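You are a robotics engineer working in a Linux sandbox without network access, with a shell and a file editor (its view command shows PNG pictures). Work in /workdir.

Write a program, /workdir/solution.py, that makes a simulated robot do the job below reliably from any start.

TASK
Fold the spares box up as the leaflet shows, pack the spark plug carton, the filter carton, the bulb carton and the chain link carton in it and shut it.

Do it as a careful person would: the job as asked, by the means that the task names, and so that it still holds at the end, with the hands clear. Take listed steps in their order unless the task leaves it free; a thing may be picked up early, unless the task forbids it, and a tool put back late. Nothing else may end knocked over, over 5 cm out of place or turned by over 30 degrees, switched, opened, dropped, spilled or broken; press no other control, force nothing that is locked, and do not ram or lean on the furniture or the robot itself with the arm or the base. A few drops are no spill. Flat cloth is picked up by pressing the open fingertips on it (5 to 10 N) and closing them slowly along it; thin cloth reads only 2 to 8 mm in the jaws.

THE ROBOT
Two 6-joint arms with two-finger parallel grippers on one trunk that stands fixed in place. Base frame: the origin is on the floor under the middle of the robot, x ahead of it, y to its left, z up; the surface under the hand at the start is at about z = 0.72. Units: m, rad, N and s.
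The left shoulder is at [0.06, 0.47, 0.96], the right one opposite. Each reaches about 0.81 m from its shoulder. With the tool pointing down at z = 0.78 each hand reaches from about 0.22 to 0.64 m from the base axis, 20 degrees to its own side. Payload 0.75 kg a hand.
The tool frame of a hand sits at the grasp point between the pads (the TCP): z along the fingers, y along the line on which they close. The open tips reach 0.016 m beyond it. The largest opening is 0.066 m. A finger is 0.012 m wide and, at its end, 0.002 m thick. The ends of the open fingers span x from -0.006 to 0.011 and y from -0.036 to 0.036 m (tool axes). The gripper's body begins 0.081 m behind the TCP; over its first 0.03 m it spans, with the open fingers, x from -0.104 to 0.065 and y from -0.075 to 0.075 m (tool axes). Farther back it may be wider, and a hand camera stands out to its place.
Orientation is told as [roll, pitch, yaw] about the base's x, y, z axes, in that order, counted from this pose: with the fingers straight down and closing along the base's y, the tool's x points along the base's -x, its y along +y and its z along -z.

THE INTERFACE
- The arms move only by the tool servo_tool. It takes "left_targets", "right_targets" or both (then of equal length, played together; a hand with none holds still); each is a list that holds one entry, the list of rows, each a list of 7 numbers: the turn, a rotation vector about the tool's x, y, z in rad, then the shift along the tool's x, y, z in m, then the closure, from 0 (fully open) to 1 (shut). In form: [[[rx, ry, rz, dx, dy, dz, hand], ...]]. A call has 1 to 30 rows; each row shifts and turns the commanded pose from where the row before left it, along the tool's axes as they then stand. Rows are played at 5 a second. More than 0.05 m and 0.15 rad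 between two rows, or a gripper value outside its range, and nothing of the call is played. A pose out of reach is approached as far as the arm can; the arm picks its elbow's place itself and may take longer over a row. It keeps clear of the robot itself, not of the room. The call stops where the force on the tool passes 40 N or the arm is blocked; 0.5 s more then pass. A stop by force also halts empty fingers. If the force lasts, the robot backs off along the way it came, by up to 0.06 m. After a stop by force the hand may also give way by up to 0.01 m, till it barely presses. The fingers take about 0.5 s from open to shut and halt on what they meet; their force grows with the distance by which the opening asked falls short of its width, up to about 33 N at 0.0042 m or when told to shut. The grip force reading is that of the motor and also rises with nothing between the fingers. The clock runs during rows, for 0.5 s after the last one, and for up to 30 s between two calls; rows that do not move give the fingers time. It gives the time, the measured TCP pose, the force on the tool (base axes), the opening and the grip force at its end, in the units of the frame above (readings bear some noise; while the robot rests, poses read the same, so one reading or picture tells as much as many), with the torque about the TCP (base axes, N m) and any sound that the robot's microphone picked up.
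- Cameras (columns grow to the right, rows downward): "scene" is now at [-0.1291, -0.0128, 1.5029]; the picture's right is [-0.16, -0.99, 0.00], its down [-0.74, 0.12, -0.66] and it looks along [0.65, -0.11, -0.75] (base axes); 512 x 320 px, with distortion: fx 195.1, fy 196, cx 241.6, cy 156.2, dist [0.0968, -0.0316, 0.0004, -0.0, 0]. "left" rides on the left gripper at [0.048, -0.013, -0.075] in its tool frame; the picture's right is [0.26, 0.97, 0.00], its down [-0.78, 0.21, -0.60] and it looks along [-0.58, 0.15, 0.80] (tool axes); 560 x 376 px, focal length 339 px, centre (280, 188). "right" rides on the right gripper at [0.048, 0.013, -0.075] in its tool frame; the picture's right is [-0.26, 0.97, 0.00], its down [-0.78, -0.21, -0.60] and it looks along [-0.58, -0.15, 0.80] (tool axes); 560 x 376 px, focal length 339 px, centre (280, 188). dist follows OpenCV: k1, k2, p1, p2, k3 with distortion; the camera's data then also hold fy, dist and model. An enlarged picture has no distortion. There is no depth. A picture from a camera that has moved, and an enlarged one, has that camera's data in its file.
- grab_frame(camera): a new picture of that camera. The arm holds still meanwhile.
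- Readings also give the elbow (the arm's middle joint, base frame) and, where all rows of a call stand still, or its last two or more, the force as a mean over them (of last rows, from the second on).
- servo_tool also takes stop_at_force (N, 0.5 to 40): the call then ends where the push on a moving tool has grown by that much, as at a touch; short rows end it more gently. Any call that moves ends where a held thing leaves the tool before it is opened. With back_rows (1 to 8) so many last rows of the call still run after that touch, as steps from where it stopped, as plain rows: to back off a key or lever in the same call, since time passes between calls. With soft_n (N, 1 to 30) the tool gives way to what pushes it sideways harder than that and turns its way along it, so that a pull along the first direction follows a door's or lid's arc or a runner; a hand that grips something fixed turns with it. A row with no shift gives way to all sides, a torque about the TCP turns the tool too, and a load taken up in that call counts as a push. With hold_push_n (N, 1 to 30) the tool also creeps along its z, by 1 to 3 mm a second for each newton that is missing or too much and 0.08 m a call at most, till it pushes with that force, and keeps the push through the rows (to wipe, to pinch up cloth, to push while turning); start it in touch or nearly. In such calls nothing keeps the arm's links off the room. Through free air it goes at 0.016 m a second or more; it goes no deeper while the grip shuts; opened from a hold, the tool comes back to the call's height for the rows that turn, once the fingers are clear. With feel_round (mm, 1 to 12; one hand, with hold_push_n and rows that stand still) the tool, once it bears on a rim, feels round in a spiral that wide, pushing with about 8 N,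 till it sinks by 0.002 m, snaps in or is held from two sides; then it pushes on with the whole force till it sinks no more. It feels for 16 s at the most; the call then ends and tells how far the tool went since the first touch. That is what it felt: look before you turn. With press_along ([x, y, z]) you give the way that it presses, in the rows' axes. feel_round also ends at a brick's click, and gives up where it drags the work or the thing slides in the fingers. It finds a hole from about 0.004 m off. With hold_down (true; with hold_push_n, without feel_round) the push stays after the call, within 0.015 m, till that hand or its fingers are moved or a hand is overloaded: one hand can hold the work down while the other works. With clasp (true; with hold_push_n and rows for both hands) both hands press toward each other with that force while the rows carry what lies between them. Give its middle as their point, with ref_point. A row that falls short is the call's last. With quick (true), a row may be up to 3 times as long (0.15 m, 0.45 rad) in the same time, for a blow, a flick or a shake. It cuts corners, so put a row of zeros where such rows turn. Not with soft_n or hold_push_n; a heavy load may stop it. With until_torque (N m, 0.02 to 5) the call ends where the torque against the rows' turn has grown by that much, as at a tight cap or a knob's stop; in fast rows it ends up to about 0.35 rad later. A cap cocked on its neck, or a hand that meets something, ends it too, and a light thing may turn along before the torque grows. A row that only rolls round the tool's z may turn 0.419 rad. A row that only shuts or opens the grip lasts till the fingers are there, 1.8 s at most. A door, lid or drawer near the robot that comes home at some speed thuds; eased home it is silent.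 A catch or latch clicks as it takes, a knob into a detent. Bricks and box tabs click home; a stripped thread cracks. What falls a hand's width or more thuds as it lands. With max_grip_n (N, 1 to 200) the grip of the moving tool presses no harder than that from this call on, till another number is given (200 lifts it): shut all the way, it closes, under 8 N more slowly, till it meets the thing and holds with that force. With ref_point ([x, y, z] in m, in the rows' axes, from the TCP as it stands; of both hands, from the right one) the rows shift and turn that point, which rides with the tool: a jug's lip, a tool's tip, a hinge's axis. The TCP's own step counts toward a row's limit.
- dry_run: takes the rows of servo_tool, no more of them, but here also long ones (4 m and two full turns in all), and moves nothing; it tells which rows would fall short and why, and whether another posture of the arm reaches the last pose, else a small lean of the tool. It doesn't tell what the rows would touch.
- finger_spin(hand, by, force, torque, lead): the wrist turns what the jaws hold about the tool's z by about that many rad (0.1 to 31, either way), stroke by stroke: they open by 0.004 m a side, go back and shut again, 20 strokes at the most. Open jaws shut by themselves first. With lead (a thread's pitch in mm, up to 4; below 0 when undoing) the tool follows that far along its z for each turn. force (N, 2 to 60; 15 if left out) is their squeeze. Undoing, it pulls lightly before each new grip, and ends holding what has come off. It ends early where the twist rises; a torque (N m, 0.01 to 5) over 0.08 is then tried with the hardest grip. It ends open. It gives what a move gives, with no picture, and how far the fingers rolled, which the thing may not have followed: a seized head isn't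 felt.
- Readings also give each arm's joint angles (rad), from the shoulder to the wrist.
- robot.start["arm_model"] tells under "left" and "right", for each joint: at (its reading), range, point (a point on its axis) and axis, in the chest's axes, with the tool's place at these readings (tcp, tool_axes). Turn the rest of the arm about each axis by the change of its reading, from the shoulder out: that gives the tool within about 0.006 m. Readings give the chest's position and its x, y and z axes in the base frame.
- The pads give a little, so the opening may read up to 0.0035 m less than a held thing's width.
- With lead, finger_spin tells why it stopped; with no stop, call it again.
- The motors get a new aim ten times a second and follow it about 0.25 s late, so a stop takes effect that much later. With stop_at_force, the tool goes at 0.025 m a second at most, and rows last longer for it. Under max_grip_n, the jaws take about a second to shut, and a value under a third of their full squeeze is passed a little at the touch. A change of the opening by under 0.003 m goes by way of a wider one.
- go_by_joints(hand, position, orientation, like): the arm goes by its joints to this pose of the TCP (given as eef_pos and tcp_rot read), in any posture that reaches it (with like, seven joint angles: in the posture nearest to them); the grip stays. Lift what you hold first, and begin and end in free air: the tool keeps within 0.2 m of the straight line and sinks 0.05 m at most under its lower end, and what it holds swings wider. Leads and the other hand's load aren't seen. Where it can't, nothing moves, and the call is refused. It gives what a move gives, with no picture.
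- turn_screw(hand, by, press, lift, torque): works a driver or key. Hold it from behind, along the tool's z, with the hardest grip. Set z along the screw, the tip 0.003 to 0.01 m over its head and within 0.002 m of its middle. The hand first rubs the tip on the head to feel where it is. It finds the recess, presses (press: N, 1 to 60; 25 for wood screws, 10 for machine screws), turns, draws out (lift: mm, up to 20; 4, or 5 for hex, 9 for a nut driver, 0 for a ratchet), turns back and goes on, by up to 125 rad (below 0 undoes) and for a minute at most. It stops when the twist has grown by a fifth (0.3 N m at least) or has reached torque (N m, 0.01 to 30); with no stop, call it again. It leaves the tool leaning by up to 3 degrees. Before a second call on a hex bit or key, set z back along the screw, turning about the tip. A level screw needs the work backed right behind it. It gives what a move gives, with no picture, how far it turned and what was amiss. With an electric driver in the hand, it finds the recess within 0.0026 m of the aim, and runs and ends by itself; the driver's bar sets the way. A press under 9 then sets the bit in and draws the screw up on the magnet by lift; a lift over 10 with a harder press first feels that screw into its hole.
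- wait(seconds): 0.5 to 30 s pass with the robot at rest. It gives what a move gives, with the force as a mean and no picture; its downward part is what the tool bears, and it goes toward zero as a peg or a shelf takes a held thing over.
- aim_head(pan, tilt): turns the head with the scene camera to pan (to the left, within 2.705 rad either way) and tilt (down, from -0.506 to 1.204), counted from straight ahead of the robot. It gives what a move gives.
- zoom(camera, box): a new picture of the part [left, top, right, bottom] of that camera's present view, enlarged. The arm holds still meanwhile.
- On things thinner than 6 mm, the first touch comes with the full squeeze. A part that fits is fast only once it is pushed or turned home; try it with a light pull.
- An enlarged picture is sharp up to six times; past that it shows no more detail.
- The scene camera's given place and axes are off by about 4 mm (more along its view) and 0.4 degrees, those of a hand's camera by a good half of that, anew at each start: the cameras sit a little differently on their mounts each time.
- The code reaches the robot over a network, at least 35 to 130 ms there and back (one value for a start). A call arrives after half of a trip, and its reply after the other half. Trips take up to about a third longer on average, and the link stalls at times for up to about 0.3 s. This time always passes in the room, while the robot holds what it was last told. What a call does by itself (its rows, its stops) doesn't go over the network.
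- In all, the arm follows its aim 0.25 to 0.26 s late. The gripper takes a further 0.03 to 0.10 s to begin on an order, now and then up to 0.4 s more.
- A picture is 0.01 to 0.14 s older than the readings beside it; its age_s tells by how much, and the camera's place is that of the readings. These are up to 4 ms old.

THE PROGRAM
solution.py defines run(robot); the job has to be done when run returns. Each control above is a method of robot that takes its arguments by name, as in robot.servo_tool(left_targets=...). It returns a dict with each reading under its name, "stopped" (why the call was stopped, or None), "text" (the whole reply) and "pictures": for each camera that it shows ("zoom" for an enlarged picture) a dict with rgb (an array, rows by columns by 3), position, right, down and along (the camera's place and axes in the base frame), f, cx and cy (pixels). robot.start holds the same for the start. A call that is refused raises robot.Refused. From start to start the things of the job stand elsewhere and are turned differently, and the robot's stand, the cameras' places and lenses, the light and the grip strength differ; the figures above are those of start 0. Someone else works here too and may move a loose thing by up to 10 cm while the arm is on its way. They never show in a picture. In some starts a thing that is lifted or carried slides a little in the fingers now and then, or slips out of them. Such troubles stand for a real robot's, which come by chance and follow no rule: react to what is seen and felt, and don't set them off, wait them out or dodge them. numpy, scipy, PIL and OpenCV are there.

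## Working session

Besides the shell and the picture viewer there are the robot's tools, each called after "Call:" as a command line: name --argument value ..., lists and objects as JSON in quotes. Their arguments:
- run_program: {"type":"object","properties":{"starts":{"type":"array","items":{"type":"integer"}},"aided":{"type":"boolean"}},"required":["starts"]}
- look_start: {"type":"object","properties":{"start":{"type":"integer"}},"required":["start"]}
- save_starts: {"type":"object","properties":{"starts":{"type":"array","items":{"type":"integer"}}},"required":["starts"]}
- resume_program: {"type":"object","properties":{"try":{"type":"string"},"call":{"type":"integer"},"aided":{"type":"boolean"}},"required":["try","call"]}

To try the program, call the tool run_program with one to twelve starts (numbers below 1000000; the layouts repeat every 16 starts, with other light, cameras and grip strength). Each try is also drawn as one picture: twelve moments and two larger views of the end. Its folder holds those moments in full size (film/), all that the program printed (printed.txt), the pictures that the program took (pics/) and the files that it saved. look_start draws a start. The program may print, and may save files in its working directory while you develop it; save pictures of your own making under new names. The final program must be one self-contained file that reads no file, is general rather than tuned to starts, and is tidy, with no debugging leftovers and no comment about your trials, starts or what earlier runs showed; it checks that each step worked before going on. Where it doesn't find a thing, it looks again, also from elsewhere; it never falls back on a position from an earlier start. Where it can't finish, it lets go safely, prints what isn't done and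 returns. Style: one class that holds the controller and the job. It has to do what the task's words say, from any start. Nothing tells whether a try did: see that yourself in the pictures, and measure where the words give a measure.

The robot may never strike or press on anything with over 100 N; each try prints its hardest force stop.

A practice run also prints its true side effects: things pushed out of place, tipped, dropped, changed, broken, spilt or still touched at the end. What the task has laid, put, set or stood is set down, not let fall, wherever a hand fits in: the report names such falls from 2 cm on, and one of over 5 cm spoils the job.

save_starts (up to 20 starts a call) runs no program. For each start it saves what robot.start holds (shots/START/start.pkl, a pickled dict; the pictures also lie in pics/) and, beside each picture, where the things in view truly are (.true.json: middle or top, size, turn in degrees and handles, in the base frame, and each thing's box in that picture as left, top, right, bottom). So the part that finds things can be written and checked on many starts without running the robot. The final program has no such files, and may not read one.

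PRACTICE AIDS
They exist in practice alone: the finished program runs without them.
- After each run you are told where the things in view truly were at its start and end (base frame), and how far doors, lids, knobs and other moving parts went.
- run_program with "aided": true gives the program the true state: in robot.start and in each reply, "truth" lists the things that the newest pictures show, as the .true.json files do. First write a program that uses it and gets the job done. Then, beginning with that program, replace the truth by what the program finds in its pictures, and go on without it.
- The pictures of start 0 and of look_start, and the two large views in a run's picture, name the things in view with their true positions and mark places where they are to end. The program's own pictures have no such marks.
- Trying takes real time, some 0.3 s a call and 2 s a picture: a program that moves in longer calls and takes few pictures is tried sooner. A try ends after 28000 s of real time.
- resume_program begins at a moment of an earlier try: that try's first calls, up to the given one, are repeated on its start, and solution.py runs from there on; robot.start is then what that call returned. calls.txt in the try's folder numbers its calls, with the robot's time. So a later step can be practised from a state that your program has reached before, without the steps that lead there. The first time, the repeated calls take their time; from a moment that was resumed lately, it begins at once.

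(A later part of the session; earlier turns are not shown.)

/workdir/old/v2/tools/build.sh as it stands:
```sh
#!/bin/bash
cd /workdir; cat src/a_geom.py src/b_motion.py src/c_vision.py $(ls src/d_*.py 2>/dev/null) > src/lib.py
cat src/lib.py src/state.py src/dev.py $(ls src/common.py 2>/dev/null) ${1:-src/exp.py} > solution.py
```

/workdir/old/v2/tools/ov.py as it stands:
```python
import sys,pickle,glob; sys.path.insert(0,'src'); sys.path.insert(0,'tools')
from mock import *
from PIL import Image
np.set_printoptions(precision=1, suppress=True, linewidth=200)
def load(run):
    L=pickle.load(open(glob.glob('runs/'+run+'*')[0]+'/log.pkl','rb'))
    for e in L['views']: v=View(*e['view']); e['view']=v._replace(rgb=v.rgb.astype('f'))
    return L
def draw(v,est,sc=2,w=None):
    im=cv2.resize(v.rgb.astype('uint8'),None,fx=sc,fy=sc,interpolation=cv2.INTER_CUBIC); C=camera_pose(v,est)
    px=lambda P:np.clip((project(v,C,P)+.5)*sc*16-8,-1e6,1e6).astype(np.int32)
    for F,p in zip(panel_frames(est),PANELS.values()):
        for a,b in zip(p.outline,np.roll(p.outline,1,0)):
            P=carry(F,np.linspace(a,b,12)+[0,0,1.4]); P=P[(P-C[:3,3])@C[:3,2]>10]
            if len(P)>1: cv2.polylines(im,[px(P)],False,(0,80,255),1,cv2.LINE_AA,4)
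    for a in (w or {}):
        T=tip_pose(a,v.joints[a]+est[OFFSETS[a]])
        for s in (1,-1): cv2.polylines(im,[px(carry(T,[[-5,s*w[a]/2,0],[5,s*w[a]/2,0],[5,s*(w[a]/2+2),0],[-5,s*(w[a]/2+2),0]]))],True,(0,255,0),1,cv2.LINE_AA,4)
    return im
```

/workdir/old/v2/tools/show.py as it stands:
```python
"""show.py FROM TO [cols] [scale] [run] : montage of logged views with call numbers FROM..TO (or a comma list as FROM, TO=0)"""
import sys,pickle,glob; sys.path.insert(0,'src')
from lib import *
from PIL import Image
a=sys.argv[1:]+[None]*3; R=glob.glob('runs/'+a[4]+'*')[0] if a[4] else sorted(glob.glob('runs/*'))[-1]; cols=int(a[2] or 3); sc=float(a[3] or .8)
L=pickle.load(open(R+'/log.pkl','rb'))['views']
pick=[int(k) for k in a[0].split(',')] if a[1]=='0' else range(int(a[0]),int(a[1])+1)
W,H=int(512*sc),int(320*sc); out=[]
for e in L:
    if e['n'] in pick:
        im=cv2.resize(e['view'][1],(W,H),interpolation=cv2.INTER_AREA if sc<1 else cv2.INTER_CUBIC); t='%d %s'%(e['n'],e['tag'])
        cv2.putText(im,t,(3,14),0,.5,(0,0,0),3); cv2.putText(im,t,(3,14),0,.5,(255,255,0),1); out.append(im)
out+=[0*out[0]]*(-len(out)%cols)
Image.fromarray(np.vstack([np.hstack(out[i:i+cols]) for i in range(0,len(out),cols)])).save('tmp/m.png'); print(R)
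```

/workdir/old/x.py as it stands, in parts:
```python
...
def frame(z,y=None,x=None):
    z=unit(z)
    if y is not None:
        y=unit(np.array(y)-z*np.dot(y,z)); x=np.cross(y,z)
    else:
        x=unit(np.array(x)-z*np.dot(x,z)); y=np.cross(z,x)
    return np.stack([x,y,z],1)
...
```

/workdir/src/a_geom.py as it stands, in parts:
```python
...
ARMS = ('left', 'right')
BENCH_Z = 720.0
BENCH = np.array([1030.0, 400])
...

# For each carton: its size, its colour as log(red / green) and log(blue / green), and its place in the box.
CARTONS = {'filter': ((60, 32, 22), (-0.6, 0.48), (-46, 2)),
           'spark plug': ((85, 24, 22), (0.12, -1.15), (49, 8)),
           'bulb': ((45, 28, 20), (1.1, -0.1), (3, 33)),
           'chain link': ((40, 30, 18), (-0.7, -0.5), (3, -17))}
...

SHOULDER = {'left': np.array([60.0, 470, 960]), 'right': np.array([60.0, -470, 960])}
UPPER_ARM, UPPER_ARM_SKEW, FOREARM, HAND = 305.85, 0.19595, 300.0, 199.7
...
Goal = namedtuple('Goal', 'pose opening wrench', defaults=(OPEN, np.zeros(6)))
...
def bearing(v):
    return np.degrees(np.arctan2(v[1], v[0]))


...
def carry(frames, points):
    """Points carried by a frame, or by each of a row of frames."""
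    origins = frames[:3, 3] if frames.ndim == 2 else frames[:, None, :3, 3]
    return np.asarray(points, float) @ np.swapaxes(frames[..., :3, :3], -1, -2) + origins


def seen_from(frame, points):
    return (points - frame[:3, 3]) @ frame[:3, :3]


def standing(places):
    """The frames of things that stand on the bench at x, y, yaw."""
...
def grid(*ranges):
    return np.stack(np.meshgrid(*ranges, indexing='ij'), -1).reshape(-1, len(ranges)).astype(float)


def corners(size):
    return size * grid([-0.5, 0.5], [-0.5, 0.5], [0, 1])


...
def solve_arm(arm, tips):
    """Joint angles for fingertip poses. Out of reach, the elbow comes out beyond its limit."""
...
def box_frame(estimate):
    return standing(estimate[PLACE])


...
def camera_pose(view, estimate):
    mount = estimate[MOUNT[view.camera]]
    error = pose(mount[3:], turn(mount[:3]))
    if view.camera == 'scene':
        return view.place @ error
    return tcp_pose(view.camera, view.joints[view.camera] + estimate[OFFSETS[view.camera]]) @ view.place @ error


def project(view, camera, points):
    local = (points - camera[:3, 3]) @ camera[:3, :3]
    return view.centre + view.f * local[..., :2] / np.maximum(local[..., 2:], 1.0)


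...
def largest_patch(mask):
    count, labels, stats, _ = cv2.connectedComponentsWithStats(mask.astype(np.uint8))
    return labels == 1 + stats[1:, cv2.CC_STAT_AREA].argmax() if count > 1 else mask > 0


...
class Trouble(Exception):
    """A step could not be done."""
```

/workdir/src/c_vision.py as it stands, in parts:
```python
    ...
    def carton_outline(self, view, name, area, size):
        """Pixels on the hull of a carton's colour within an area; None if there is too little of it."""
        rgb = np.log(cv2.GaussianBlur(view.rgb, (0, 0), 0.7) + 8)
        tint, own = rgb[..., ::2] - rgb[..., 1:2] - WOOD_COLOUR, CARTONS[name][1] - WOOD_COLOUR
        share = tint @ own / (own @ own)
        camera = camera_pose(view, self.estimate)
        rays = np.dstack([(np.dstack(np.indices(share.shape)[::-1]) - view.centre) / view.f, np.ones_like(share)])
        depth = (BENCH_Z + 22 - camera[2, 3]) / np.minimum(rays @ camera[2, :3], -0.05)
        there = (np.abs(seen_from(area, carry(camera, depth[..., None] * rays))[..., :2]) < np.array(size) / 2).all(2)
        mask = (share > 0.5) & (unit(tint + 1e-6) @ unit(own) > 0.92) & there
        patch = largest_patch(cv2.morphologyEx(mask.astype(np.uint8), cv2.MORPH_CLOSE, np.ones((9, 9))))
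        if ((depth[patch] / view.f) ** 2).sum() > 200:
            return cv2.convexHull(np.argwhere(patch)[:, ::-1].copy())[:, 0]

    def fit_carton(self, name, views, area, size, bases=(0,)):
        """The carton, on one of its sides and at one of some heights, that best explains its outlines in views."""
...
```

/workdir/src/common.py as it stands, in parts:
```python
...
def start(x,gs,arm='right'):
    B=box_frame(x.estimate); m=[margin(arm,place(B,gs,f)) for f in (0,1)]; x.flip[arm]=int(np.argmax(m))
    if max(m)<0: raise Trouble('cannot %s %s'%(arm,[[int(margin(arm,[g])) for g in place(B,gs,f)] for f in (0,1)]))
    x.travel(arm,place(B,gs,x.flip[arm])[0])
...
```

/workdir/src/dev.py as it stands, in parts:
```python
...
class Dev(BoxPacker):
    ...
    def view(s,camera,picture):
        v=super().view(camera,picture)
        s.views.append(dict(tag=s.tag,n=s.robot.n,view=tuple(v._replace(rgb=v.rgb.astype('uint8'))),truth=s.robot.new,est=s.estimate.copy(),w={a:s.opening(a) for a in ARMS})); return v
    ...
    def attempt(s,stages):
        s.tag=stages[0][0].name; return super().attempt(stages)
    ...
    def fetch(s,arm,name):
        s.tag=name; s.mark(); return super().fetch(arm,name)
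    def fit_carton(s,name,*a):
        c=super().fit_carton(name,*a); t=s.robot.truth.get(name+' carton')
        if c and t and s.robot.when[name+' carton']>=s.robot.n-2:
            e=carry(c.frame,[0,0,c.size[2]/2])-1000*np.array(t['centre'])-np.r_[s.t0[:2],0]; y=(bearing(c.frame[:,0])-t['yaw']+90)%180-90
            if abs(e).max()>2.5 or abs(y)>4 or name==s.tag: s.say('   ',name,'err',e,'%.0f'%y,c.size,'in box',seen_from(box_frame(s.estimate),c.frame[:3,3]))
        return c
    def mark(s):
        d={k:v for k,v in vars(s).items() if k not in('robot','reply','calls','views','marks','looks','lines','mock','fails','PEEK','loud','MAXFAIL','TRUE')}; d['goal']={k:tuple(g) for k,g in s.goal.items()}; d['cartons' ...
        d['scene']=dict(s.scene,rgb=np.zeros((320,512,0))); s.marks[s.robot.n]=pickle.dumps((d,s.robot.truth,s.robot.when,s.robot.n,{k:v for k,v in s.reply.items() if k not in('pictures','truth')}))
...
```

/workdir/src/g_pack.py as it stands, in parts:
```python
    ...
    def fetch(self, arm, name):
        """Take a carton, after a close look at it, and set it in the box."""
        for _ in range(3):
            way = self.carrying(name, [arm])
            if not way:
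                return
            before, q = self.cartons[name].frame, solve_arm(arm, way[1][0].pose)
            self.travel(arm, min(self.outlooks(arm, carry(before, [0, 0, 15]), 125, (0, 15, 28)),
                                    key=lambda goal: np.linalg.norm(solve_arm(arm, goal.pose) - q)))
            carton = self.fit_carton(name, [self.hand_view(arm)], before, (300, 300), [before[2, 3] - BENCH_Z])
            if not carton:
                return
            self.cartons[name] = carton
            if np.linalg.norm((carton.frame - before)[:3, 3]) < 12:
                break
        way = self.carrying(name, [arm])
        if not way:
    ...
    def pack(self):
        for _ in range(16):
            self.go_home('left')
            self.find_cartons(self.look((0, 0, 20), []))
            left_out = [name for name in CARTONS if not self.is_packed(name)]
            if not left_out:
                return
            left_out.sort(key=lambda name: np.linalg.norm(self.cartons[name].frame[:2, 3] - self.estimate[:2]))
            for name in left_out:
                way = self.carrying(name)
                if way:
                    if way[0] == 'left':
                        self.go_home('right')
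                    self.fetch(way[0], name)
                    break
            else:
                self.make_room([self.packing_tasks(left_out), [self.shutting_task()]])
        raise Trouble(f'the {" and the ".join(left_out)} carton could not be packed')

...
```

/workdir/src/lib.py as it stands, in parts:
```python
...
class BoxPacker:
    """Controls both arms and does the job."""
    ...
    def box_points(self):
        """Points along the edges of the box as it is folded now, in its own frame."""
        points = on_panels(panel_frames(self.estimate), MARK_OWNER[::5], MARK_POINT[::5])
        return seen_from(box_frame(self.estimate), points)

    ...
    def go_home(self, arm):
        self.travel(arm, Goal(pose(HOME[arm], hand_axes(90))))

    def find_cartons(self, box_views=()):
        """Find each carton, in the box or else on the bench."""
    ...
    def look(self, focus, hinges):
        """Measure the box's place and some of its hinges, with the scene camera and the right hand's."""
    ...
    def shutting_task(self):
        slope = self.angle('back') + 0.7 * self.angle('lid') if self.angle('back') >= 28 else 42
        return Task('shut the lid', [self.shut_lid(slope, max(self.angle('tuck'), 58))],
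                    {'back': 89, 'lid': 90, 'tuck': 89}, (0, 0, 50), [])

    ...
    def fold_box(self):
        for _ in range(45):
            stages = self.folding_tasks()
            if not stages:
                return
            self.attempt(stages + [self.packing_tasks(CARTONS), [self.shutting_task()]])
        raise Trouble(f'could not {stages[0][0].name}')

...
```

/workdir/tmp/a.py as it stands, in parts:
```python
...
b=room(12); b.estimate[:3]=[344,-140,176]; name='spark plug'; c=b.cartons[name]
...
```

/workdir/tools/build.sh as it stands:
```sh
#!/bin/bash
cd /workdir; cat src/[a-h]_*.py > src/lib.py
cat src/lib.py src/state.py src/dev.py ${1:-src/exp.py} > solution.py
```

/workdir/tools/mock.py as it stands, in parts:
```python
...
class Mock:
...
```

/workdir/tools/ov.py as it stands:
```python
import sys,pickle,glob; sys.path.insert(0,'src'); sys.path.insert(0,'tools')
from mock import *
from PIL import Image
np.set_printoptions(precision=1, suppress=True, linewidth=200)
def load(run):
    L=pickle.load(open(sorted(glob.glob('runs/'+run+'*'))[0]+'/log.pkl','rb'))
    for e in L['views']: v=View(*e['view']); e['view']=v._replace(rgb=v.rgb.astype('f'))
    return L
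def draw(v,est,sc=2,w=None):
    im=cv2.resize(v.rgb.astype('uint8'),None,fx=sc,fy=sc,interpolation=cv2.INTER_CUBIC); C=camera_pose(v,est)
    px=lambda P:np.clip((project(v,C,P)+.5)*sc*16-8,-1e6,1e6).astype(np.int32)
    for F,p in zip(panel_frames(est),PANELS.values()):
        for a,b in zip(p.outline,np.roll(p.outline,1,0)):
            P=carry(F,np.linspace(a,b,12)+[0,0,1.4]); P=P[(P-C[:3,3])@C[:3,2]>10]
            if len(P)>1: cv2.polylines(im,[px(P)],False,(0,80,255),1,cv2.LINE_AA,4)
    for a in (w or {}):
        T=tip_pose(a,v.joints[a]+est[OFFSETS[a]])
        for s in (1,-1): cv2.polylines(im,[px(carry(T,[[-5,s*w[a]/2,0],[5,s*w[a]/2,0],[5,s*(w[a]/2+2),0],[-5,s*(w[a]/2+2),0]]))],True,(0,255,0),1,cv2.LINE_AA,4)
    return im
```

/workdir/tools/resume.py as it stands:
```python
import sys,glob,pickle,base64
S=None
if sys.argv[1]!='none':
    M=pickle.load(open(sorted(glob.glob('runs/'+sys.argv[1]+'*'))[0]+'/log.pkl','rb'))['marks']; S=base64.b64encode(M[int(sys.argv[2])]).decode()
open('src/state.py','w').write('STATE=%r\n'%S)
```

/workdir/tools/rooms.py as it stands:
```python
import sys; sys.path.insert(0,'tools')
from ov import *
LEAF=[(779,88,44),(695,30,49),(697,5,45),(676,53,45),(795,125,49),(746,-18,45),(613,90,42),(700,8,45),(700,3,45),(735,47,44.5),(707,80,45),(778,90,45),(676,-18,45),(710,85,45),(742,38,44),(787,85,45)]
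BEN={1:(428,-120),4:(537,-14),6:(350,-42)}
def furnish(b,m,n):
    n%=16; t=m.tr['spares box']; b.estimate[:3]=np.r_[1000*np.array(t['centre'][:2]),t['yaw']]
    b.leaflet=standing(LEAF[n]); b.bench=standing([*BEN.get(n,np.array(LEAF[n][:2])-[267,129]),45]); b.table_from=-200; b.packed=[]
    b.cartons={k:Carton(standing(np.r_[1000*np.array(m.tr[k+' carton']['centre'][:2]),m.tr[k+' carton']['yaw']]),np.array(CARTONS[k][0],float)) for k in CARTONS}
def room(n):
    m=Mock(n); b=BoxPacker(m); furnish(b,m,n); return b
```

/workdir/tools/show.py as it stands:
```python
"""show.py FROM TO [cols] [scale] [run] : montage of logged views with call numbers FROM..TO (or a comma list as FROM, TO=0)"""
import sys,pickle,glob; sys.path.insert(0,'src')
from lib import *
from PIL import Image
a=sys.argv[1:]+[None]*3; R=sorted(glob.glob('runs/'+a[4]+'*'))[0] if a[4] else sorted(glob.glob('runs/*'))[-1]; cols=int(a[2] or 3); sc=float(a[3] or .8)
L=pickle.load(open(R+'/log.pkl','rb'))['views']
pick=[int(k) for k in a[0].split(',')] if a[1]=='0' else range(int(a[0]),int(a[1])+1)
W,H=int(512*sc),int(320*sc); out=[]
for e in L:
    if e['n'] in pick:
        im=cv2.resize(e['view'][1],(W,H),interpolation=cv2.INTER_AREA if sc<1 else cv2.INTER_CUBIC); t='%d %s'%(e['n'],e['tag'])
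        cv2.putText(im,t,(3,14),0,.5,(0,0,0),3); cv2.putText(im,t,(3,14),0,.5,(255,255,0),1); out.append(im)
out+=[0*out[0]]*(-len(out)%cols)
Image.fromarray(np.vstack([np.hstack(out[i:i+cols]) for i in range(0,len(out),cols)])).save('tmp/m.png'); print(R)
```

Call:
resume_program --try "055_start4" --call 195 --aided true

```text
start 4: the program ran to its end; ended at 1073 s after 201 calls; force stops 0; side effects: none; picture: runs/056_start4/film.png
truly, at the start (base frame, m): spares box middle [0.362, -0.111, 0.721], turned 105.0 degrees; spark plug carton middle [0.506, 0.091, 0.731], turned -42.0 degrees; spares box inside top [0.36, -0.111, 0.723], turned 105.0 degrees; filter carton middle [0.537, 0.165, 0.731], turned 7.0 degrees; bulb carton middle [0.634, 0.23, 0.73], turned 145.0 degrees; chain link carton middle [0.716, 0.31, 0.729], turned 42.0 degrees; spares box back wall middle [0.269, -0.135, 0.721], turned to -0.0 degrees (shut 90.0, open 0.0); spares box right side middle [0.334, -0.004, 0.721], turned to 0.0 degrees (shut 90.0, open 0.0); spares box front wall middle [0.455, -0.087, 0.721], turned to -0.0 degrees (shut 90.0, open 0.0); spares box right back ear middle [0.242, -0.028, 0.721], turned to 0.0 degrees (shut 90.0, open 0.0); spares box left side middle [0.39, -0.218, 0.721], turned to -0.0 degrees (shut 90.0, open 0.0); spares box wall top middle [0.481, -0.08, 0.721], turned to -0.0 degrees (shut 90.0, open 0.0); spares box left back ear middle [0.298, -0.242, 0.721], turned to 0.0 degrees (shut 90.0, open 0.0); spares box right front ear middle [0.428, 0.021, 0.721], turned to -0.0 degrees (shut 90.0, open 0.0); spares box lid middle [0.182, -0.158, 0.721], turned to -0.0 degrees (shut 90.0, open 0.0); spares box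 inner wall middle [0.507, -0.073, 0.721], turned to -0.0 degrees (shut 90.0, open 0.0)
truly, at the end (base frame, m): spares box middle [0.355, -0.076, 0.721], turned 180.0 degrees; spark plug carton middle [0.506, 0.091, 0.731], turned -42.0 degrees; spares box inside top [0.355, -0.078, 0.723], turned 180.0 degrees; filter carton middle [0.537, 0.165, 0.731], turned 7.0 degrees; bulb carton middle [0.634, 0.23, 0.73], turned 145.0 degrees; chain link carton middle [0.716, 0.31, 0.729], turned 42.0 degrees; spares box wall top middle [0.355, -0.008, 0.77], turned to 80.2 degrees (shut 90.0, open 0.0); spares box front wall middle [0.355, -0.004, 0.746], turned to 89.5 degrees (shut 90.0, open 0.0); spares box inner wall middle [0.355, -0.011, 0.747], turned to 98.8 degrees (shut 90.0, open 0.0); spares box left side middle [0.442, -0.077, 0.746], turned to 89.5 degrees (shut 90.0, open 0.0); spares box left back ear middle [0.414, -0.147, 0.746], turned to 85.0 degrees (shut 90.0, open 0.0); spares box right side middle [0.268, -0.075, 0.746], turned to 89.1 degrees (shut 90.0, open 0.0); spares box back wall middle [0.354, -0.167, 0.736], turned to 36.5 degrees (shut 90.0, open 0.0); box leaflet middle [0.788, 0.133, 0.853], turned -131.0 degrees; spares box right back ear middle [0.294, -0.146, 0.746], turned to 84.6 degrees (shut 90.0, open 0.0); spares box lid flap middle [0.353, -0.289, 0.847], turned to 68.7 degrees (shut 90.0, open 0.0)
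truly, parts that move: spares box back wall turns from 90 (shut) to 0 (open) degrees: -0 at the start, -0 to 82.4 on the way, 36.5 at the end; spares box right side turns from 90 (shut) to 0 (open) degrees: 0 at the start, 0 to 89.3 on the way, 89.1 at the end; spares box front wall turns from 90 (shut) to 0 (open) degrees: -0 at the start, -0 to 90.5 on the way, 89.5 at the end; spares box right back ear turns from 90 (shut) to 0 (open) degrees: 0 at the start, 0 to 89 on the way, 84.6 at the end; spares box left side turns from 90 (shut) to 0 (open) degrees: -0 at the start, -0 to 90.2 on the way, 89.5 at the end; spares box wall top turns from 90 (shut) to 0 (open) degrees: -0 at the start, -0 to 81.1 on the way, 80.2 at the end; spares box left back ear turns from 90 (shut) to 0 (open) degrees: 0 at the start, 0 to 89 on the way, 85 at the end; spares box right front ear turns from 90 (shut) to 0 (open) degrees: -0 at the start, -0 to 90 on the way, 89.6 at the end
396 t1072 Trouble the spark plug and the filter and the bulb and the chain link carton could not be packed
```

```bash
cd /workdir; cat runs/056*/log.txt | grep -v "peek \[.*\] $" | cut -c1-200
```

```text
203 t591 fold up a wing [6.8] [ 536.4 -182.2  121.3] moved [-1. -2.  0.] w+85
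211 t622 fold up a wing [6.8] [ 537.4 -188.2  120.3] moved [ 1. -6. -1.] w-80
219 t643 move [2.2] [345.4 -67.2 182.3] moved [ 1.4  0.8 -1. ] 
227 t677 fold up the tuck [6.8] [352.4 -69.2 180.3] moved [ 7. -2. -2.] tuc69
237 t712 raise the back wall [8.6] [352.4 -73.2 180.3] moved [ 0. -4.  0.] bac36
241 t715 raise the back wall [] [352.4 -73.2 180.3] moved [0. 0. 0.] 
242 t715     filter err [-3.1 -0.2  0. ] -0 [60. 32. 22.] in box [-180.3 -239.8    0. ]
242 t715     spark plug err [-6.1 -0.6  0. ] 1 [85. 24. 22.] in box [-145.8 -165.6    0. ]
242 t715     bulb err [-6.6  0.3  0. ] 7 [45. 28. 20.] in box [-274.1 -304.7    0. ]
242 t715     chain link err [-3.9  1.7  0. ] -2 [40. 30. 18.] in box [-359.4 -385.6    0. ]
251 t738 spark plug [] [352.4 -73.2 180.3] moved [0. 0. 0.] 
252 t738     filter err [-3.4 -0.2  0. ] 0 [60. 32. 22.] in box [-180.  -239.8    0. ]
252 t738     spark plug err [-5.   0.1  0. ] 2 [85. 24. 22.] in box [-147.  -166.2    0. ]
252 t738     bulb err [-6.6  0.3  0. ] 7 [45. 28. 20.] in box [-274.1 -304.7    0. ]
252 t738     chain link err [-3.8  1.9  0. ] -1 [40. 30. 18.] in box [-359.4 -385.8    0. ]
261 t760 spark plug [] [352.4 -73.2 180.3] moved [0. 0. 0.] 
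262 t760     filter err [-3.6  1.5  0. ] -1 [60. 32. 22.] in box [-179.8 -241.5    0. ]
262 t760     spark plug err [-5.   0.1  0. ] 2 [85. 24. 22.] in box [-147.  -166.2    0. ]
262 t760     bulb err [-6.6  0.2  0. ] 7 [45. 28. 20.] in box [-274.2 -304.6    0. ]
262 t760     chain link err [-3.9  1.7  0. ] -2 [40. 30. 18.] in box [-359.4 -385.6    0. ]
271 t783 spark plug [] [352.4 -73.2 180.3] moved [0. 0. 0.] 
272 t783     filter err [-3.4 -0.2  0. ] 0 [60. 32. 22.] in box [-180.  -239.8    0. ]
272 t783     spark plug err [-7.3 -0.4  0. ] 1 [85. 24. 22.] in box [-144.7 -165.8    0. ]
272 t783     bulb err [-6.6  0.2  0. ] 7 [45. 28. 20.] in box [-274.2 -304.6    0. ]
272 t783     chain link err [-3.9  1.7  0. ] -2 [40. 30. 18.] in box [-359.4 -385.6    0. ]
281 t806 spark plug [] [352.4 -73.2 180.3] moved [0. 0. 0.] 
282 t806     filter err [-3.4 -0.2  0. ] 0 [60. 32. 22.] in box [-180.  -239.8    0. ]
282 t806     spark plug err [-5.   0.1  0. ] 2 [85. 24. 22.] in box [-147.  -166.2    0. ]
282 t806     bulb err [-6.6  0.3  0. ] 7 [45. 28. 20.] in box [-274.1 -304.7    0. ]
282 t806     chain link err [-3.9  1.7  0. ] -2 [40. 30. 18.] in box [-359.4 -385.6    0. ]
291 t829 spark plug [] [352.4 -73.2 180.3] moved [0. 0. 0.] 
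292 t829     filter err [-3.4 -0.2  0. ] 0 [60. 32. 22.] in box [-180.  -239.8    0. ]
292 t829     spark plug err [-5.   0.1  0. ] 2 [85. 24. 22.] in box [-147.  -166.2    0. ]
292 t829     bulb err [-5.5  0.2  0. ] 6 [45. 28. 20.] in box [-275.2 -304.6    0. ]
292 t829     chain link err [-3.9  1.7  0. ] -2 [40. 30. 18.] in box [-359.4 -385.6    0. ]
301 t852 spark plug [] [352.4 -73.2 180.3] moved [0. 0. 0.] 
302 t852     filter err [-3.4 -0.2  0. ] 0 [60. 32. 22.] in box [-180.  -239.8    0. ]
302 t852     spark plug err [-4.7  0.3  0. ] 3 [85. 24. 22.] in box [-147.2 -166.4    0. ]
302 t852     bulb err [-6.6  0.2  0. ] 7 [45. 28. 20.] in box [-274.2 -304.6    0. ]
302 t852     chain link err [-3.9  1.7  0. ] -2 [40. 30. 18.] in box [-359.4 -385.6    0. ]
311 t875 spark plug [] [352.4 -73.2 180.3] moved [0. 0. 0.] 
312 t875     filter err [-3.6  1.5  0. ] -1 [60. 32. 22.] in box [-179.8 -241.5    0. ]
312 t875     spark plug err [-5.   0.1  0. ] 2 [85. 24. 22.] in box [-147.  -166.2    0. ]
312 t875     bulb err [-6.6  0.2  0. ] 7 [45. 28. 20.] in box [-274.2 -304.6    0. ]
312 t875     chain link err [-3.8  1.9  0. ] -1 [40. 30. 18.] in box [-359.4 -385.8    0. ]
321 t898 spark plug [] [352.4 -73.2 180.3] moved [0. 0. 0.] 
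322 t898     filter err [-3.2  0.4  0. ] 1 [60. 32. 22.] in box [-180.2 -240.4    0. ]
322 t898     spark plug err [-6.1 -0.6  0. ] 1 [85. 24. 22.] in box [-145.8 -165.6    0. ]
322 t898     bulb err [-6.6  0.3  0. ] 7 [45. 28. 20.] in box [-274.2 -304.7    0. ]
322 t898     chain link err [-3.9  1.7  0. ] -2 [40. 30. 18.] in box [-359.4 -385.6    0. ]
331 t921 spark plug [] [352.4 -73.2 180.3] moved [0. 0. 0.] 
332 t921     filter err [-3.1 -0.2  0. ] -0 [60. 32. 22.] in box [-180.3 -239.8    0. ]
332 t921     spark plug err [-6.1 -0.6  0. ] 1 [85. 24. 22.] in box [-145.8 -165.6    0. ]
332 t921     bulb err [-6.6  0.2  0. ] 7 [45. 28. 20.] in box [-274.2 -304.6    0. ]
332 t921     chain link err [-3.9  1.7  0. ] -2 [40. 30. 18.] in box [-359.4 -385.6    0. ]
341 t945 spark plug [] [352.4 -73.2 180.3] moved [0. 0. 0.] 
342 t945     filter err [-3.4 -0.2  0. ] 0 [60. 32. 22.] in box [-180.  -239.8    0. ]
342 t945     spark plug err [-5.   0.1  0. ] 2 [85. 24. 22.] in box [-147.  -166.2    0. ]
342 t945     bulb err [-6.6  0.3  0. ] 7 [45. 28. 20.] in box [-274.2 -304.7    0. ]
342 t945     chain link err [-3.8  1.6  0. ] -1 [40. 30. 18.] in box [-359.5 -385.5    0. ]
351 t968 spark plug [] [352.4 -73.2 180.3] moved [0. 0. 0.] 
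352 t968     filter err [-3.2  0.4  0. ] 1 [60. 32. 22.] in box [-180.2 -240.4    0. ]
352 t968     spark plug err [-4.9  0.1  0. ] 2 [85. 24. 22.] in box [-147.  -166.2    0. ]
352 t968     bulb err [-6.6  0.2  0. ] 7 [45. 28. 20.] in box [-274.2 -304.6    0. ]
352 t968     chain link err [-3.9  1.7  0. ] -2 [40. 30. 18.] in box [-359.4 -385.6    0. ]
361 t991 spark plug [] [352.4 -73.2 180.3] moved [0. 0. 0.] 
362 t991     spark plug err [-6.1 -0.6  0. ] 1 [85. 24. 22.] in box [-145.8 -165.6    0. ]
362 t991     bulb err [-6.1  0.3  0. ] 6 [45. 28. 20.] in box [-274.7 -304.7    0. ]
362 t991     chain link err [-3.9  1.7  0. ] -2 [40. 30. 18.] in box [-359.4 -385.6    0. ]
371 t1014 spark plug [] [352.4 -73.2 180.3] moved [0. 0. 0.] 
372 t1014     filter err [-3.4 -0.2  0. ] 0 [60. 32. 22.] in box [-180.  -239.8    0. ]
372 t1014     spark plug err [-4.9  0.1  0. ] 2 [85. 24. 22.] in box [-147.  -166.2    0. ]
372 t1014     bulb err [-6.6  0.3  0. ] 7 [45. 28. 20.] in box [-274.2 -304.7    0. ]
372 t1014     chain link err [-3.9  1.7  0. ] -2 [40. 30. 18.] in box [-359.4 -385.6    0. ]
381 t1037 spark plug [] [352.4 -73.2 180.3] moved [0. 0. 0.] 
382 t1037     filter err [-3.4 -0.2  0. ] 0 [60. 32. 22.] in box [-180.  -239.8    0. ]
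382 t1037     spark plug err [-7.4 -0.4  0. ] 0 [85. 24. 22.] in box [-144.6 -165.8    0. ]
382 t1037     bulb err [-6.6  0.2  0. ] 7 [45. 28. 20.] in box [-274.2 -304.6    0. ]
382 t1037     chain link err [-3.8  1.9  0. ] -1 [40. 30. 18.] in box [-359.4 -385.8    0. ]
391 t1060 spark plug [] [352.4 -73.2 180.3] moved [0. 0. 0.] 
392 t1060     filter err [-3.6  1.5  0. ] -1 [60. 32. 22.] in box [-179.8 -241.5    0. ]
392 t1060     spark plug err [-5.3  0.2  0. ] 3 [85. 24. 22.] in box [-146.7 -166.3    0. ]
392 t1060     bulb err [-5.5  0.2  0. ] 6 [45. 28. 20.] in box [-275.2 -304.6    0. ]
392 t1060     chain link err [-3.8  1.8  0. ] -2 [40. 30. 18.] in box [-359.4 -385.7    0. ]
396 t1072 Trouble the spark plug and the filter and the bulb and the chain link carton could not be packed
```

```bash
cd /workdir; python tools/show.py 240 247 4 0.75 056; python - <<'E'
import sys; sys.path.insert(0,'tools')
from ov import *
L=load('056')
for e in L['views']:
    if 243<=e['n']<=247:
        v=e['view']; print(e['n'],v.camera); t=e['truth']
        for n in CARTONS:
            if n+' carton' in t:
                p=project(v,camera_pose(v,e['est']),1000*np.array(t[n+' carton']['centre'])+[0,0,11]); print(n,p)
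                if (p>10).all() and p[0]<550 and p[1]<366:
                    c=np.median(v.rgb[int(p[1])-20:int(p[1])+20,int(p[0])-20:int(p[0])+20].reshape(-1,3),0); l=np.log(c+8); print(c,(l[::2]-l[1])*100)
        c=np.median(v.rgb.reshape(-1,3),0); l=np.log(c+8); print('median',c,(l[::2]-l[1])*100)
E
```

```text
runs/056_start4
246 left
filter [409.1 127.4]
[ 86. 142. 230.] [-46.7  46.2]
spark plug [282.4 151.8]
[255. 254. 186.] [  0.4 -30. ]
bulb [551.8 181.5]
chain link [690.5 203.8]
median [167. 138. 111.] [ 18.1 -20.4]
```

View /workdir/tmp/m.png

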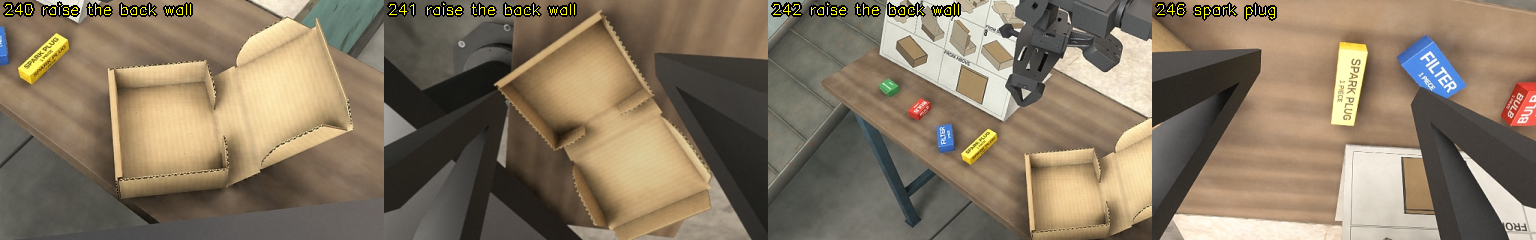

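```bash
cd /workdir; cat tools/sv.py | head -30; cat > tools/colours.py <<'E'
import sys; sys.path.insert(0,'tools')
from ov import *
S={}
def add(v,est,T):
    C=camera_pose(v,est); hsv=cv2.cvtColor(cv2.GaussianBlur(v.rgb,(0,0),.7)/255,cv2.COLOR_RGB2HSV)
    for n in list(CARTONS)+['box']:
        t=T.get(n+' carton' if n!='box' else 'spares box')
        if not t: continue
        sz=np.array(CARTONS[n][0] if n!='box' else (200,200,2.8)); F=standing([*1000*np.array(t['centre'][:2]),t['yaw']])
        P=carry(F,sz*grid(np.linspace(-.3,.3,15),np.linspace(-.25,.25,9),[1]))
        p=project(v,C,P).round().astype(int); H,W=v.rgb.shape[:2]
        if (p<0).any() or (p>=[W,H]).any(): continue
        c=hsv[p[:,1],p[:,0]]; c=c[c[:,1]>.15]
        if n=='bulb': c[:,0]=(c[:,0]+180)%360-180
        if len(c)>90: S.setdefault((n,v.camera=='scene'),[]).append(np.r_[np.percentile(c[:,0],[50,90]),100*np.percentile(c[:,1],60),100*np.median(c[:,2])])
for r in sorted(glob.glob('runs/05*')):
    for e in load(r[5:])['views']:
        if e['view'].camera!='scene' or e['n']>33: add(e['view'],e['est'],e['truth'])
for n in range(32):
    m=Mock(n); b=BoxPacker(m)
    for a in ARMS: add(b.view(a,m.start['pictures'][a]),b.estimate,m.tr)
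for k,v in sorted(S.items()): print(k,len(v)); print(np.percentile(v,[0,10,50,90,100],axis=0).T.round().astype(int).tolist())
E
python tools/colours.py
```

```text
"""start pictures as undistorted Views, with truth"""
import sys; sys.path.insert(0,'tools')
from ov import *
def startview(n):
    m=Mock(n); b=BoxPacker(m); c=dict(m.start['pictures']['scene'])
    K=np.array([[c['f'],0,c['cx']-.5],[0,c['fy'],c['cy']-.5],[0,0,1]]); K2=np.array([[300,0,399.5],[0,300,249.5],[0,0,1.]])
    mx,my=cv2.initUndistortRectifyMap(K,np.array(c['dist']),None,K2,(800,500),cv2.CV_32FC1)
    c.update(rgb=cv2.remap(c['rgb'],mx,my,cv2.INTER_CUBIC),f=300,cx=400,cy=250)
    return m,b,b.view('scene',c)
('box', False) 182
[[33, 34, 36, 42, 60], [34, 36, 39, 46, 60], [26, 33, 40, 44, 44], [67, 72, 91, 100, 100]]
('box', True) 180
[[32, 33, 36, 38, 41], [34, 34, 37, 40, 43], [32, 35, 38, 40, 41], [57, 75, 88, 96, 99]]
('bulb', False) 68
[[5, 6, 12, 35, 120], [6, 10, 31, 36, 123], [19, 26, 45, 60, 72], [15, 21, 65, 92, 97]]
('bulb', True) 32
[[3, 6, 7, 8, 11], [5, 8, 10, 11, 18], [47, 49, 55, 57, 65], [81, 88, 92, 93, 95]]
('chain link', False) 56
[[12, 33, 116, 127, 131], [18, 37, 122, 129, 133], [17, 27, 37, 48, 50], [13, 36, 66, 82, 86]]
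('chain link', True) 32
[[122, 127, 128, 129, 131], [128, 128, 130, 131, 132], [35, 36, 43, 44, 48], [63, 65, 67, 71, 78]]
('filter', False) 89
[[29, 31, 216, 220, 223], [30, 36, 218, 224, 230], [19, 28, 40, 64, 65], [14, 50, 80, 90, 96]]
('filter', True) 36
[[213, 214, 215, 218, 219], [216, 216, 216, 219, 220], [43, 49, 59, 60, 64], [74, 80, 84, 89, 91]]
('spark plug', False) 120
[[28, 31, 53, 58, 60], [30, 37, 57, 60, 223], [19, 29, 55, 69, 85], [12, 35, 81, 97, 99]]
('spark plug', True) 60
[[50, 54, 56, 57, 58], [52, 55, 59, 60, 60], [51, 56, 63, 67, 74], [73, 77, 80, 91, 96]]
```

```bash
cd /workdir; python - <<'E'
s=open('src/a_geom.py').read()
a=s.index("# For each carton"); b=s.index("SHOULDER = ")
s=s[:a]+'''# For each carton: its size, its range of hues, and its place in the box.
CARTONS = {'filter': ((60, 32, 22), (203, 235), (-46, 2)),
           'spark plug': ((85, 24, 22), (47, 68), (49, 8)),
           'bulb': ((45, 28, 20), (-10, 14), (3, 33)),
           'chain link': ((40, 30, 18), (95, 148), (3, -17))}

'''+s[b:]
open('src/a_geom.py','w').write(s)
s=open('src/c_vision.py').read()
a=s.index("        rgb = np.log(cv2.GaussianBlur(view.rgb, (0, 0), 0.7) + 8)"); b=s.index("        patch = largest_patch(")
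s=s[:a]+'''        hue, saturation, value = cv2.split(cv2.cvtColor(cv2.GaussianBlur(view.rgb, (0, 0), 0.7) / 255, cv2.COLOR_RGB2HSV))
        camera, (low, high) = camera_pose(view, self.estimate), CARTONS[name][1]
        palest = np.full(hue.shape, 0.2)
        if low < 60 < high:  # glaring card looks pale yellow too
            box = project(view, camera, carry(box_frame(self.estimate), 1.1 * self.box_points()))
            cv2.fillConvexPoly(palest, cv2.convexHull(box.astype(np.int32)), 0.45)
        rays = np.dstack([(np.dstack(np.indices(hue.shape)[::-1]) - view.centre) / view.f, np.ones_like(hue)])
        depth = (BENCH_Z + 22 - camera[2, 3]) / np.minimum(rays @ camera[2, :3], -0.05)
        there = (np.abs(seen_from(area, carry(camera, depth[..., None] * rays))[..., :2]) < np.array(size) / 2).all(2)
        mask = ((hue - low) % 360 < high - low) & (saturation > palest) & (saturation * value > 0.15) & there
'''+s[b:]
open('src/c_vision.py','w').write(s)
E
cat > tools/t_cart.py <<'E'
import sys; sys.path.insert(0,'tools')
from ov import *
from rooms import room
E={}
for r in sys.argv[1:]:
    b=room(int(glob.glob('runs/'+r+'*')[0].split('start')[1])%16); last=-99
    for e in load(r)['views']:
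        v=e['view']; b.estimate=e['est']
        if not b.estimate[17:].any() or (r=='056' and e['n']>260): continue
        for n in CARTONS:
            t=e['truth'].get(n+' carton')
            if not t: continue
            F=standing([*1000*np.array(t['centre'][:2]),t['yaw']]); p=project(v,camera_pose(v,b.estimate),carry(F,corners(np.array(CARTONS[n][0]))))
            if (p<0).any() or (p>v.rgb.shape[1::-1]).any(): continue
            c=b.fit_carton(n,[v],b.bench,BENCH+60)
            d=np.r_[(c.frame-F)[:2,3],(bearing(c.frame[:,0])-t['yaw']+90)%180-90,c.size[2]-CARTONS[n][0][2]] if c else np.full(4,99)
            E.setdefault((n,v.camera),[]).append(abs(d))
            if abs(d).max()>9 or d[3]: print(r,e['n'],v.camera,n,d)
for k,v in sorted(E.items()): print(k,len(v),np.median(v,0))
E
tools/build.sh; python tools/t_cart.py 050_start1 050_start6 050_start10 050_start12 050_start15 056
```

```text
056 203 right filter [-5.6  7.1 -9.6  0. ]
056 203 right spark plug [-0.6 27.7 -4.6  0. ]
056 211 right spark plug [-2.4 33.4 -0.3  0. ]
056 219 right filter [99 99 99 99]
056 219 right spark plug [99 99 99 99]
056 219 right bulb [  0.5   7.4 -81.7   0. ]
056 251 right filter [99 99 99 99]
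056 251 right spark plug [-23.8  57.3 -55.7   0. ]
056 251 right bulb [ 18.3 -11.4   1.2   0. ]
('bulb', 'right') 2 [ 9.4  9.4 41.5  0. ]
('bulb', 'scene') 2 [8.1 3.3 1.7 0. ]
('chain link', 'scene') 2 [6.5 4.9 1.9 0. ]
('filter', 'left') 2 [2.4 3.7 0.5 0. ]
('filter', 'right') 3 [99. 99. 99. 99.]
('filter', 'scene') 2 [6.2 4.2 0.5 0. ]
('spark plug', 'left') 2 [1.8 3.7 1.1 0. ]
('spark plug', 'right') 4 [13.1 45.3 30.1  0. ]
('spark plug', 'scene') 6 [4.3 3.2 0.5 0. ]
```

```bash
cd /workdir; python - <<'E'
s=open('src/g_pack.py').read()
s=s.replace("""            self.find_cartons(self.look((0, 0, 20), []))
""","""            views = self.look((0, 0, 20), [])
            self.go_home('right')
            self.find_cartons(views)
""").replace("""                    if way[0] == 'left':
                        self.go_home('right')
""","").replace("""125, (0, 15, 28)),
                                    key=lambda goal: np.linalg.norm(solve_arm(arm, goal.pose) - q)))""","""125, (0, 15, 28)),
                                 key=lambda goal: np.linalg.norm(solve_arm(arm, goal.pose) - q), default=Goal(way[1][0].pose)))""")
open('src/g_pack.py','w').write(s)
s=open('src/dev.py').read()
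s=s.replace("        s.tag=name; s.mark(); return super().fetch(arm,name)","        s.tag=name; s.mark(); s.fails.append(name)\n        if s.fails.count(name)>s.MAXFAIL: raise Trouble('dev stop')\n        return super().fetch(arm,name)")
s=s.replace("abs(e).max()>2.5 or abs(y)>4 or","abs(e).max()>9 or abs(y)>12 or")
open('src/dev.py','w').write(s)
E
cat > src/exp.py <<'E'
def experiment(x):
    x.MAXFAIL=2; x.fold_box(); x.PEEK=list(CARTONS); x.pack(); x.PEEK=['shut the lid']; x.mark(); x.loud=True; x.attempt([[x.shutting_task()]])
E
python tools/resume.py 056 237; tools/build.sh; python tools/t_survey.py 050_start12 050_start1 | grep -E "filter|spark|bulb|chain"; python tools/mock.py 4 | tail -3
```

```text
      filter [ 1.9 -4.4  0. ] 1 [60. 32. 22.]
      spark plug [ 4.1 -6.9  0. ] -3 [85. 24. 22.]
      bulb [ 1.6 -5.1  0. ] 0 [45. 28. 20.]
      chain link [ 1.7 -5.6  0. ] 1 [40. 30. 18.]
      filter [7.5 2.5 0. ] 1 [60. 32. 22.]
      spark plug [8.  1.9 0. ] 2 [85. 24. 22.]
      bulb [5.2 2.3 0. ] 0 [45. 28. 20.]
      chain link [5.6 2.5 0. ] -1 [40. 30. 18.]

layout 4 t 169 cpu 13
```

Call:
resume_program --try "056_start4" --call 237 --aided true

```text
start 4: the program ran to its end; ended at 991 s after 140 calls; force stops 0; side effects: kit box lid is still touched; picture: runs/057_start4/film.png
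truly, at the start (base frame, m): spares box middle [0.362, -0.111, 0.721], turned 105.0 degrees; spark plug carton middle [0.506, 0.091, 0.731], turned -42.0 degrees; spares box inside top [0.36, -0.111, 0.723], turned 105.0 degrees; filter carton middle [0.537, 0.165, 0.731], turned 7.0 degrees; bulb carton middle [0.634, 0.23, 0.73], turned 145.0 degrees; chain link carton middle [0.716, 0.31, 0.729], turned 42.0 degrees; spares box back wall middle [0.269, -0.135, 0.721], turned to -0.0 degrees (shut 90.0, open 0.0); spares box right side middle [0.334, -0.004, 0.721], turned to 0.0 degrees (shut 90.0, open 0.0); spares box front wall middle [0.455, -0.087, 0.721], turned to -0.0 degrees (shut 90.0, open 0.0); spares box right back ear middle [0.242, -0.028, 0.721], turned to 0.0 degrees (shut 90.0, open 0.0); spares box left side middle [0.39, -0.218, 0.721], turned to -0.0 degrees (shut 90.0, open 0.0); spares box wall top middle [0.481, -0.08, 0.721], turned to -0.0 degrees (shut 90.0, open 0.0); spares box left back ear middle [0.298, -0.242, 0.721], turned to 0.0 degrees (shut 90.0, open 0.0); spares box right front ear middle [0.428, 0.021, 0.721], turned to -0.0 degrees (shut 90.0, open 0.0); spares box lid middle [0.182, -0.158, 0.721], turned to -0.0 degrees (shut 90.0, open 0.0); spares box inner wall middle [0.507, -0.073, 0.721], turned to -0.0 degrees (shut 90.0, open 0.0)
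truly, at the end (base frame, m): spares box middle [0.37, 0.008, 0.721], turned 179.0 degrees; spark plug carton middle [0.319, -0.001, 0.734], turned -92.0 degrees; spares box inside top [0.37, 0.006, 0.723], turned 179.0 degrees; filter carton middle [0.416, 0.006, 0.734], turned -90.0 degrees; bulb carton middle [0.367, -0.028, 0.733], turned 89.0 degrees; chain link carton middle [0.367, 0.023, 0.732], turned -91.0 degrees; spares box lid middle [0.368, -0.065, 0.833], turned to 28.0 degrees (shut 90.0, open 0.0); spares box lid flap middle [0.369, -0.033, 0.901], turned to 69.1 degrees (shut 90.0, open 0.0); spares box right lid wing middle [0.285, -0.045, 0.832], turned to 85.1 degrees (shut 90.0, open 0.0); spares box left lid wing middle [0.455, -0.049, 0.832], turned to 74.4 degrees (shut 90.0, open 0.0); spares box back wall middle [0.368, -0.071, 0.745], turned to 72.9 degrees (shut 90.0, open 0.0); spares box right back ear middle [0.308, -0.059, 0.746], turned to 88.2 degrees (shut 90.0, open 0.0); spares box wall top middle [0.371, 0.077, 0.77], turned to 80.2 degrees (shut 90.0, open 0.0); spares box right side middle [0.283, 0.01, 0.746], turned to 89.0 degrees (shut 90.0, open 0.0); spares box left side middle [0.457, 0.006, 0.746], turned to 88.6 degrees (shut 90.0, open 0.0); spares box inner wall middle [0.371, 0.073, 0.747], turned to 98.8 degrees (shut 90.0, open 0.0)
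truly, parts that move: spares box back wall turns from 90 (shut) to 0 (open) degrees: -0 at the start, -0 to 90.7 on the way, 72.9 at the end; spares box right side turns from 90 (shut) to 0 (open) degrees: 0 at the start, 0 to 89.3 on the way, 89 at the end; spares box front wall turns from 90 (shut) to 0 (open) degrees: -0 at the start, -0 to 90.5 on the way, 89.5 at the end; spares box right back ear turns from 90 (shut) to 0 (open) degrees: 0 at the start, 0 to 93.9 on the way, 88.2 at the end; spares box left side turns from 90 (shut) to 0 (open) degrees: -0 at the start, -0 to 90.2 on the way, 88.6 at the end; spares box wall top turns from 90 (shut) to 0 (open) degrees: -0 at the start, -0 to 80.9 on the way, 80.2 at the end; spares box left back ear turns from 90 (shut) to 0 (open) degrees: 0 at the start, 0 to 93.9 on the way, 88.1 at the end; spares box right front ear turns from 90 (shut) to 0 (open) degrees: -0 at the start, -0 to 89.6 on the way, 89.6 at the end
```

```bash
cd /workdir; cat runs/057*/log.txt | grep -v "peek \[.*\] $" | cut -c1-200 | head -60
```

```text
241 t715 raise the back wall [] [352.4 -73.2 180.3] moved [0. 0. 0.] 
246 t728     spark plug err [-2.1  2.2  0. ] 1 [85. 24. 22.] in box [-149.8 -168.3    0. ]
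263 t755 spark plug [23.0] [352.4 -74.2 180.3] moved [ 0. -1.  0.] 
266 t762     spark plug err [-0.5 -1.3 -0.2] 1 [85. 24. 22.] in box [48.6  9.   2.8]
268 t767     filter err [1.9 1.4 0. ] 1 [60. 32. 22.] in box [-185.3 -242.4    0. ]
285 t796 filter [31.0] [354.4 -73.2 179.3] moved [ 2.  1. -1.] 
288 t803     filter err [ 1.4 -1.2 -0.2] 3 [60. 32. 22.] in box [-43.4  -0.3   2.8]
290 t809     bulb err [-1.7  1.7  0. ] 1 [45. 28. 20.] in box [-271.7 -310.9    0. ]
303 t837 bulb [0.0] [354.4 -73.2 179.3] moved [0. 0. 0.] 
306 t844     bulb err [-4.1  0.4  0. ] 1 [45. 28. 20.] in box [-208.  -251.9    0. ]
308 t850     bulb err [-1.4  1.5  0. ] 0 [45. 28. 20.] in box [-210.6 -253.     0. ]
325 t879 bulb [26.6] [354.4 -73.2 179.3] moved [0. 0. 0.] 
328 t886     bulb err [ 1.7 -0.8 -0.2] 1 [45. 28. 20.] in box [-0.2 36.8  2.8]
330 t894     chain link err [-1.9  1.6  0. ] 1 [40. 30. 18.] in box [-352.6 -391.8    0. ]
348 t930 chain link [31.7] [357.4 -74.2 178.3] moved [ 3. -1. -1.] 
351 t937     chain link err [ 3.2 -1.2 -0.2] 3 [40. 30. 18.] in box [  0.3 -14.8   2.8]
352 t941     l err [ 0.7  0.7 -2.3] rot [-0.   0.4 -0.3] F [ 4.5 -4.6  2. ] w 0.0 g 15
353 t945     r err [-0.2  4.4 -1.3] rot [-0.   0.3  0.5] F [-1.4  0.8  2.3] w 65.9 g 0
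354 t947     l err [-0.7  0.3 -0.6] rot [ 0.1 -0.4  0.1] F [ 3.5 -5.4  2.8] w 0.0 g 15
356 t949     r err [-0.4  3.6 -0.5] rot [0.2 0.1 0.3] F [ 2.8 -0.1  2.9] w 65.9 g 0
358 t952     r err [-0.4  4.7  0. ] rot [ 0.2  0.1 -0. ] F [4.5 3.1 3.4] w 65.9 g 0
359 t952    peek [ 0. -1.] bac90 lid7
360 t954     r err [-7.6  0.5 14. ] rot [-2.2  0.5 -0. ] F [ 7.2 12.6 19.3] w 65.9 g 1
361 t954    peek [-4.9 -4.1] bac91 lid42 be+92 be-93
363 t965     l err [ 2.3  1.7 -4.5] rot [-0.1 -0.2 -0.3] F [-3.4  4.8 -1.8] w 53.6 g 0
364 t965    peek [-5.8 -6.2] bac91 lid42 be+94 be-94 w-76
365 t967     l err [-2.5  5.2 15.8] rot [ 1.8 -0.   0.6] F [  8.3 -14.6  12.4] w 46.1 g 21
366 t967    peek [-8.9 -5.3] bac90 lid42 tuc89 be+90 be-90 w-76
367 t969     l err [-3.1 27.6 44.5] rot [5.  2.6 0.1] F [ 0.3  5.1 21.3] w 39.2 g 12
368 t969    peek [-8.9 -5.3] bac90 lid43 tuc104 be+90 be-90 w-75
369 t972     l err [-2.3 33.3 53.5] rot [ 6.5  2.9 -0.6] F [ 4.5 -1.3 29.3] w 63.7 g 8
370 t972    peek [ -8.4 -19.3] bac91 lid42 be+90 be-90 w-75
371 t983     r err [-0.5  1.9 -0.1] rot [-0.3  0.2 -0.1] F [ 1.  -0.7 -4.7] w 65.9 g 0
372 t983    peek [ -8.4 -19.3] bac91 lid42 w-74
373 t985     l err [-0.6  1.4  9.7] rot [0.8 0.3 0.3] F [ 4.1 -8.   0. ] w 60.1 g 0
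374 t985    peek [ -7.5 -85.3] bac73 lid28 be+88 be-88 w-74
375 t990     r err [1.  4.4 0.7] rot [-0.3  0.3 -0.2] F [ 7.1  5.2 -2.3] w 65.9 g 0
377 t990 shut the lid [] [367.4  10.8 179.3] moved [10. 85.  1.] bac73 lid28 be+88 be-88 w-74
```

```bash
cd /workdir; python tools/show.py 357,359,361,364,366,368 0 3 0.95 057
```

```text
runs/057_start4
```

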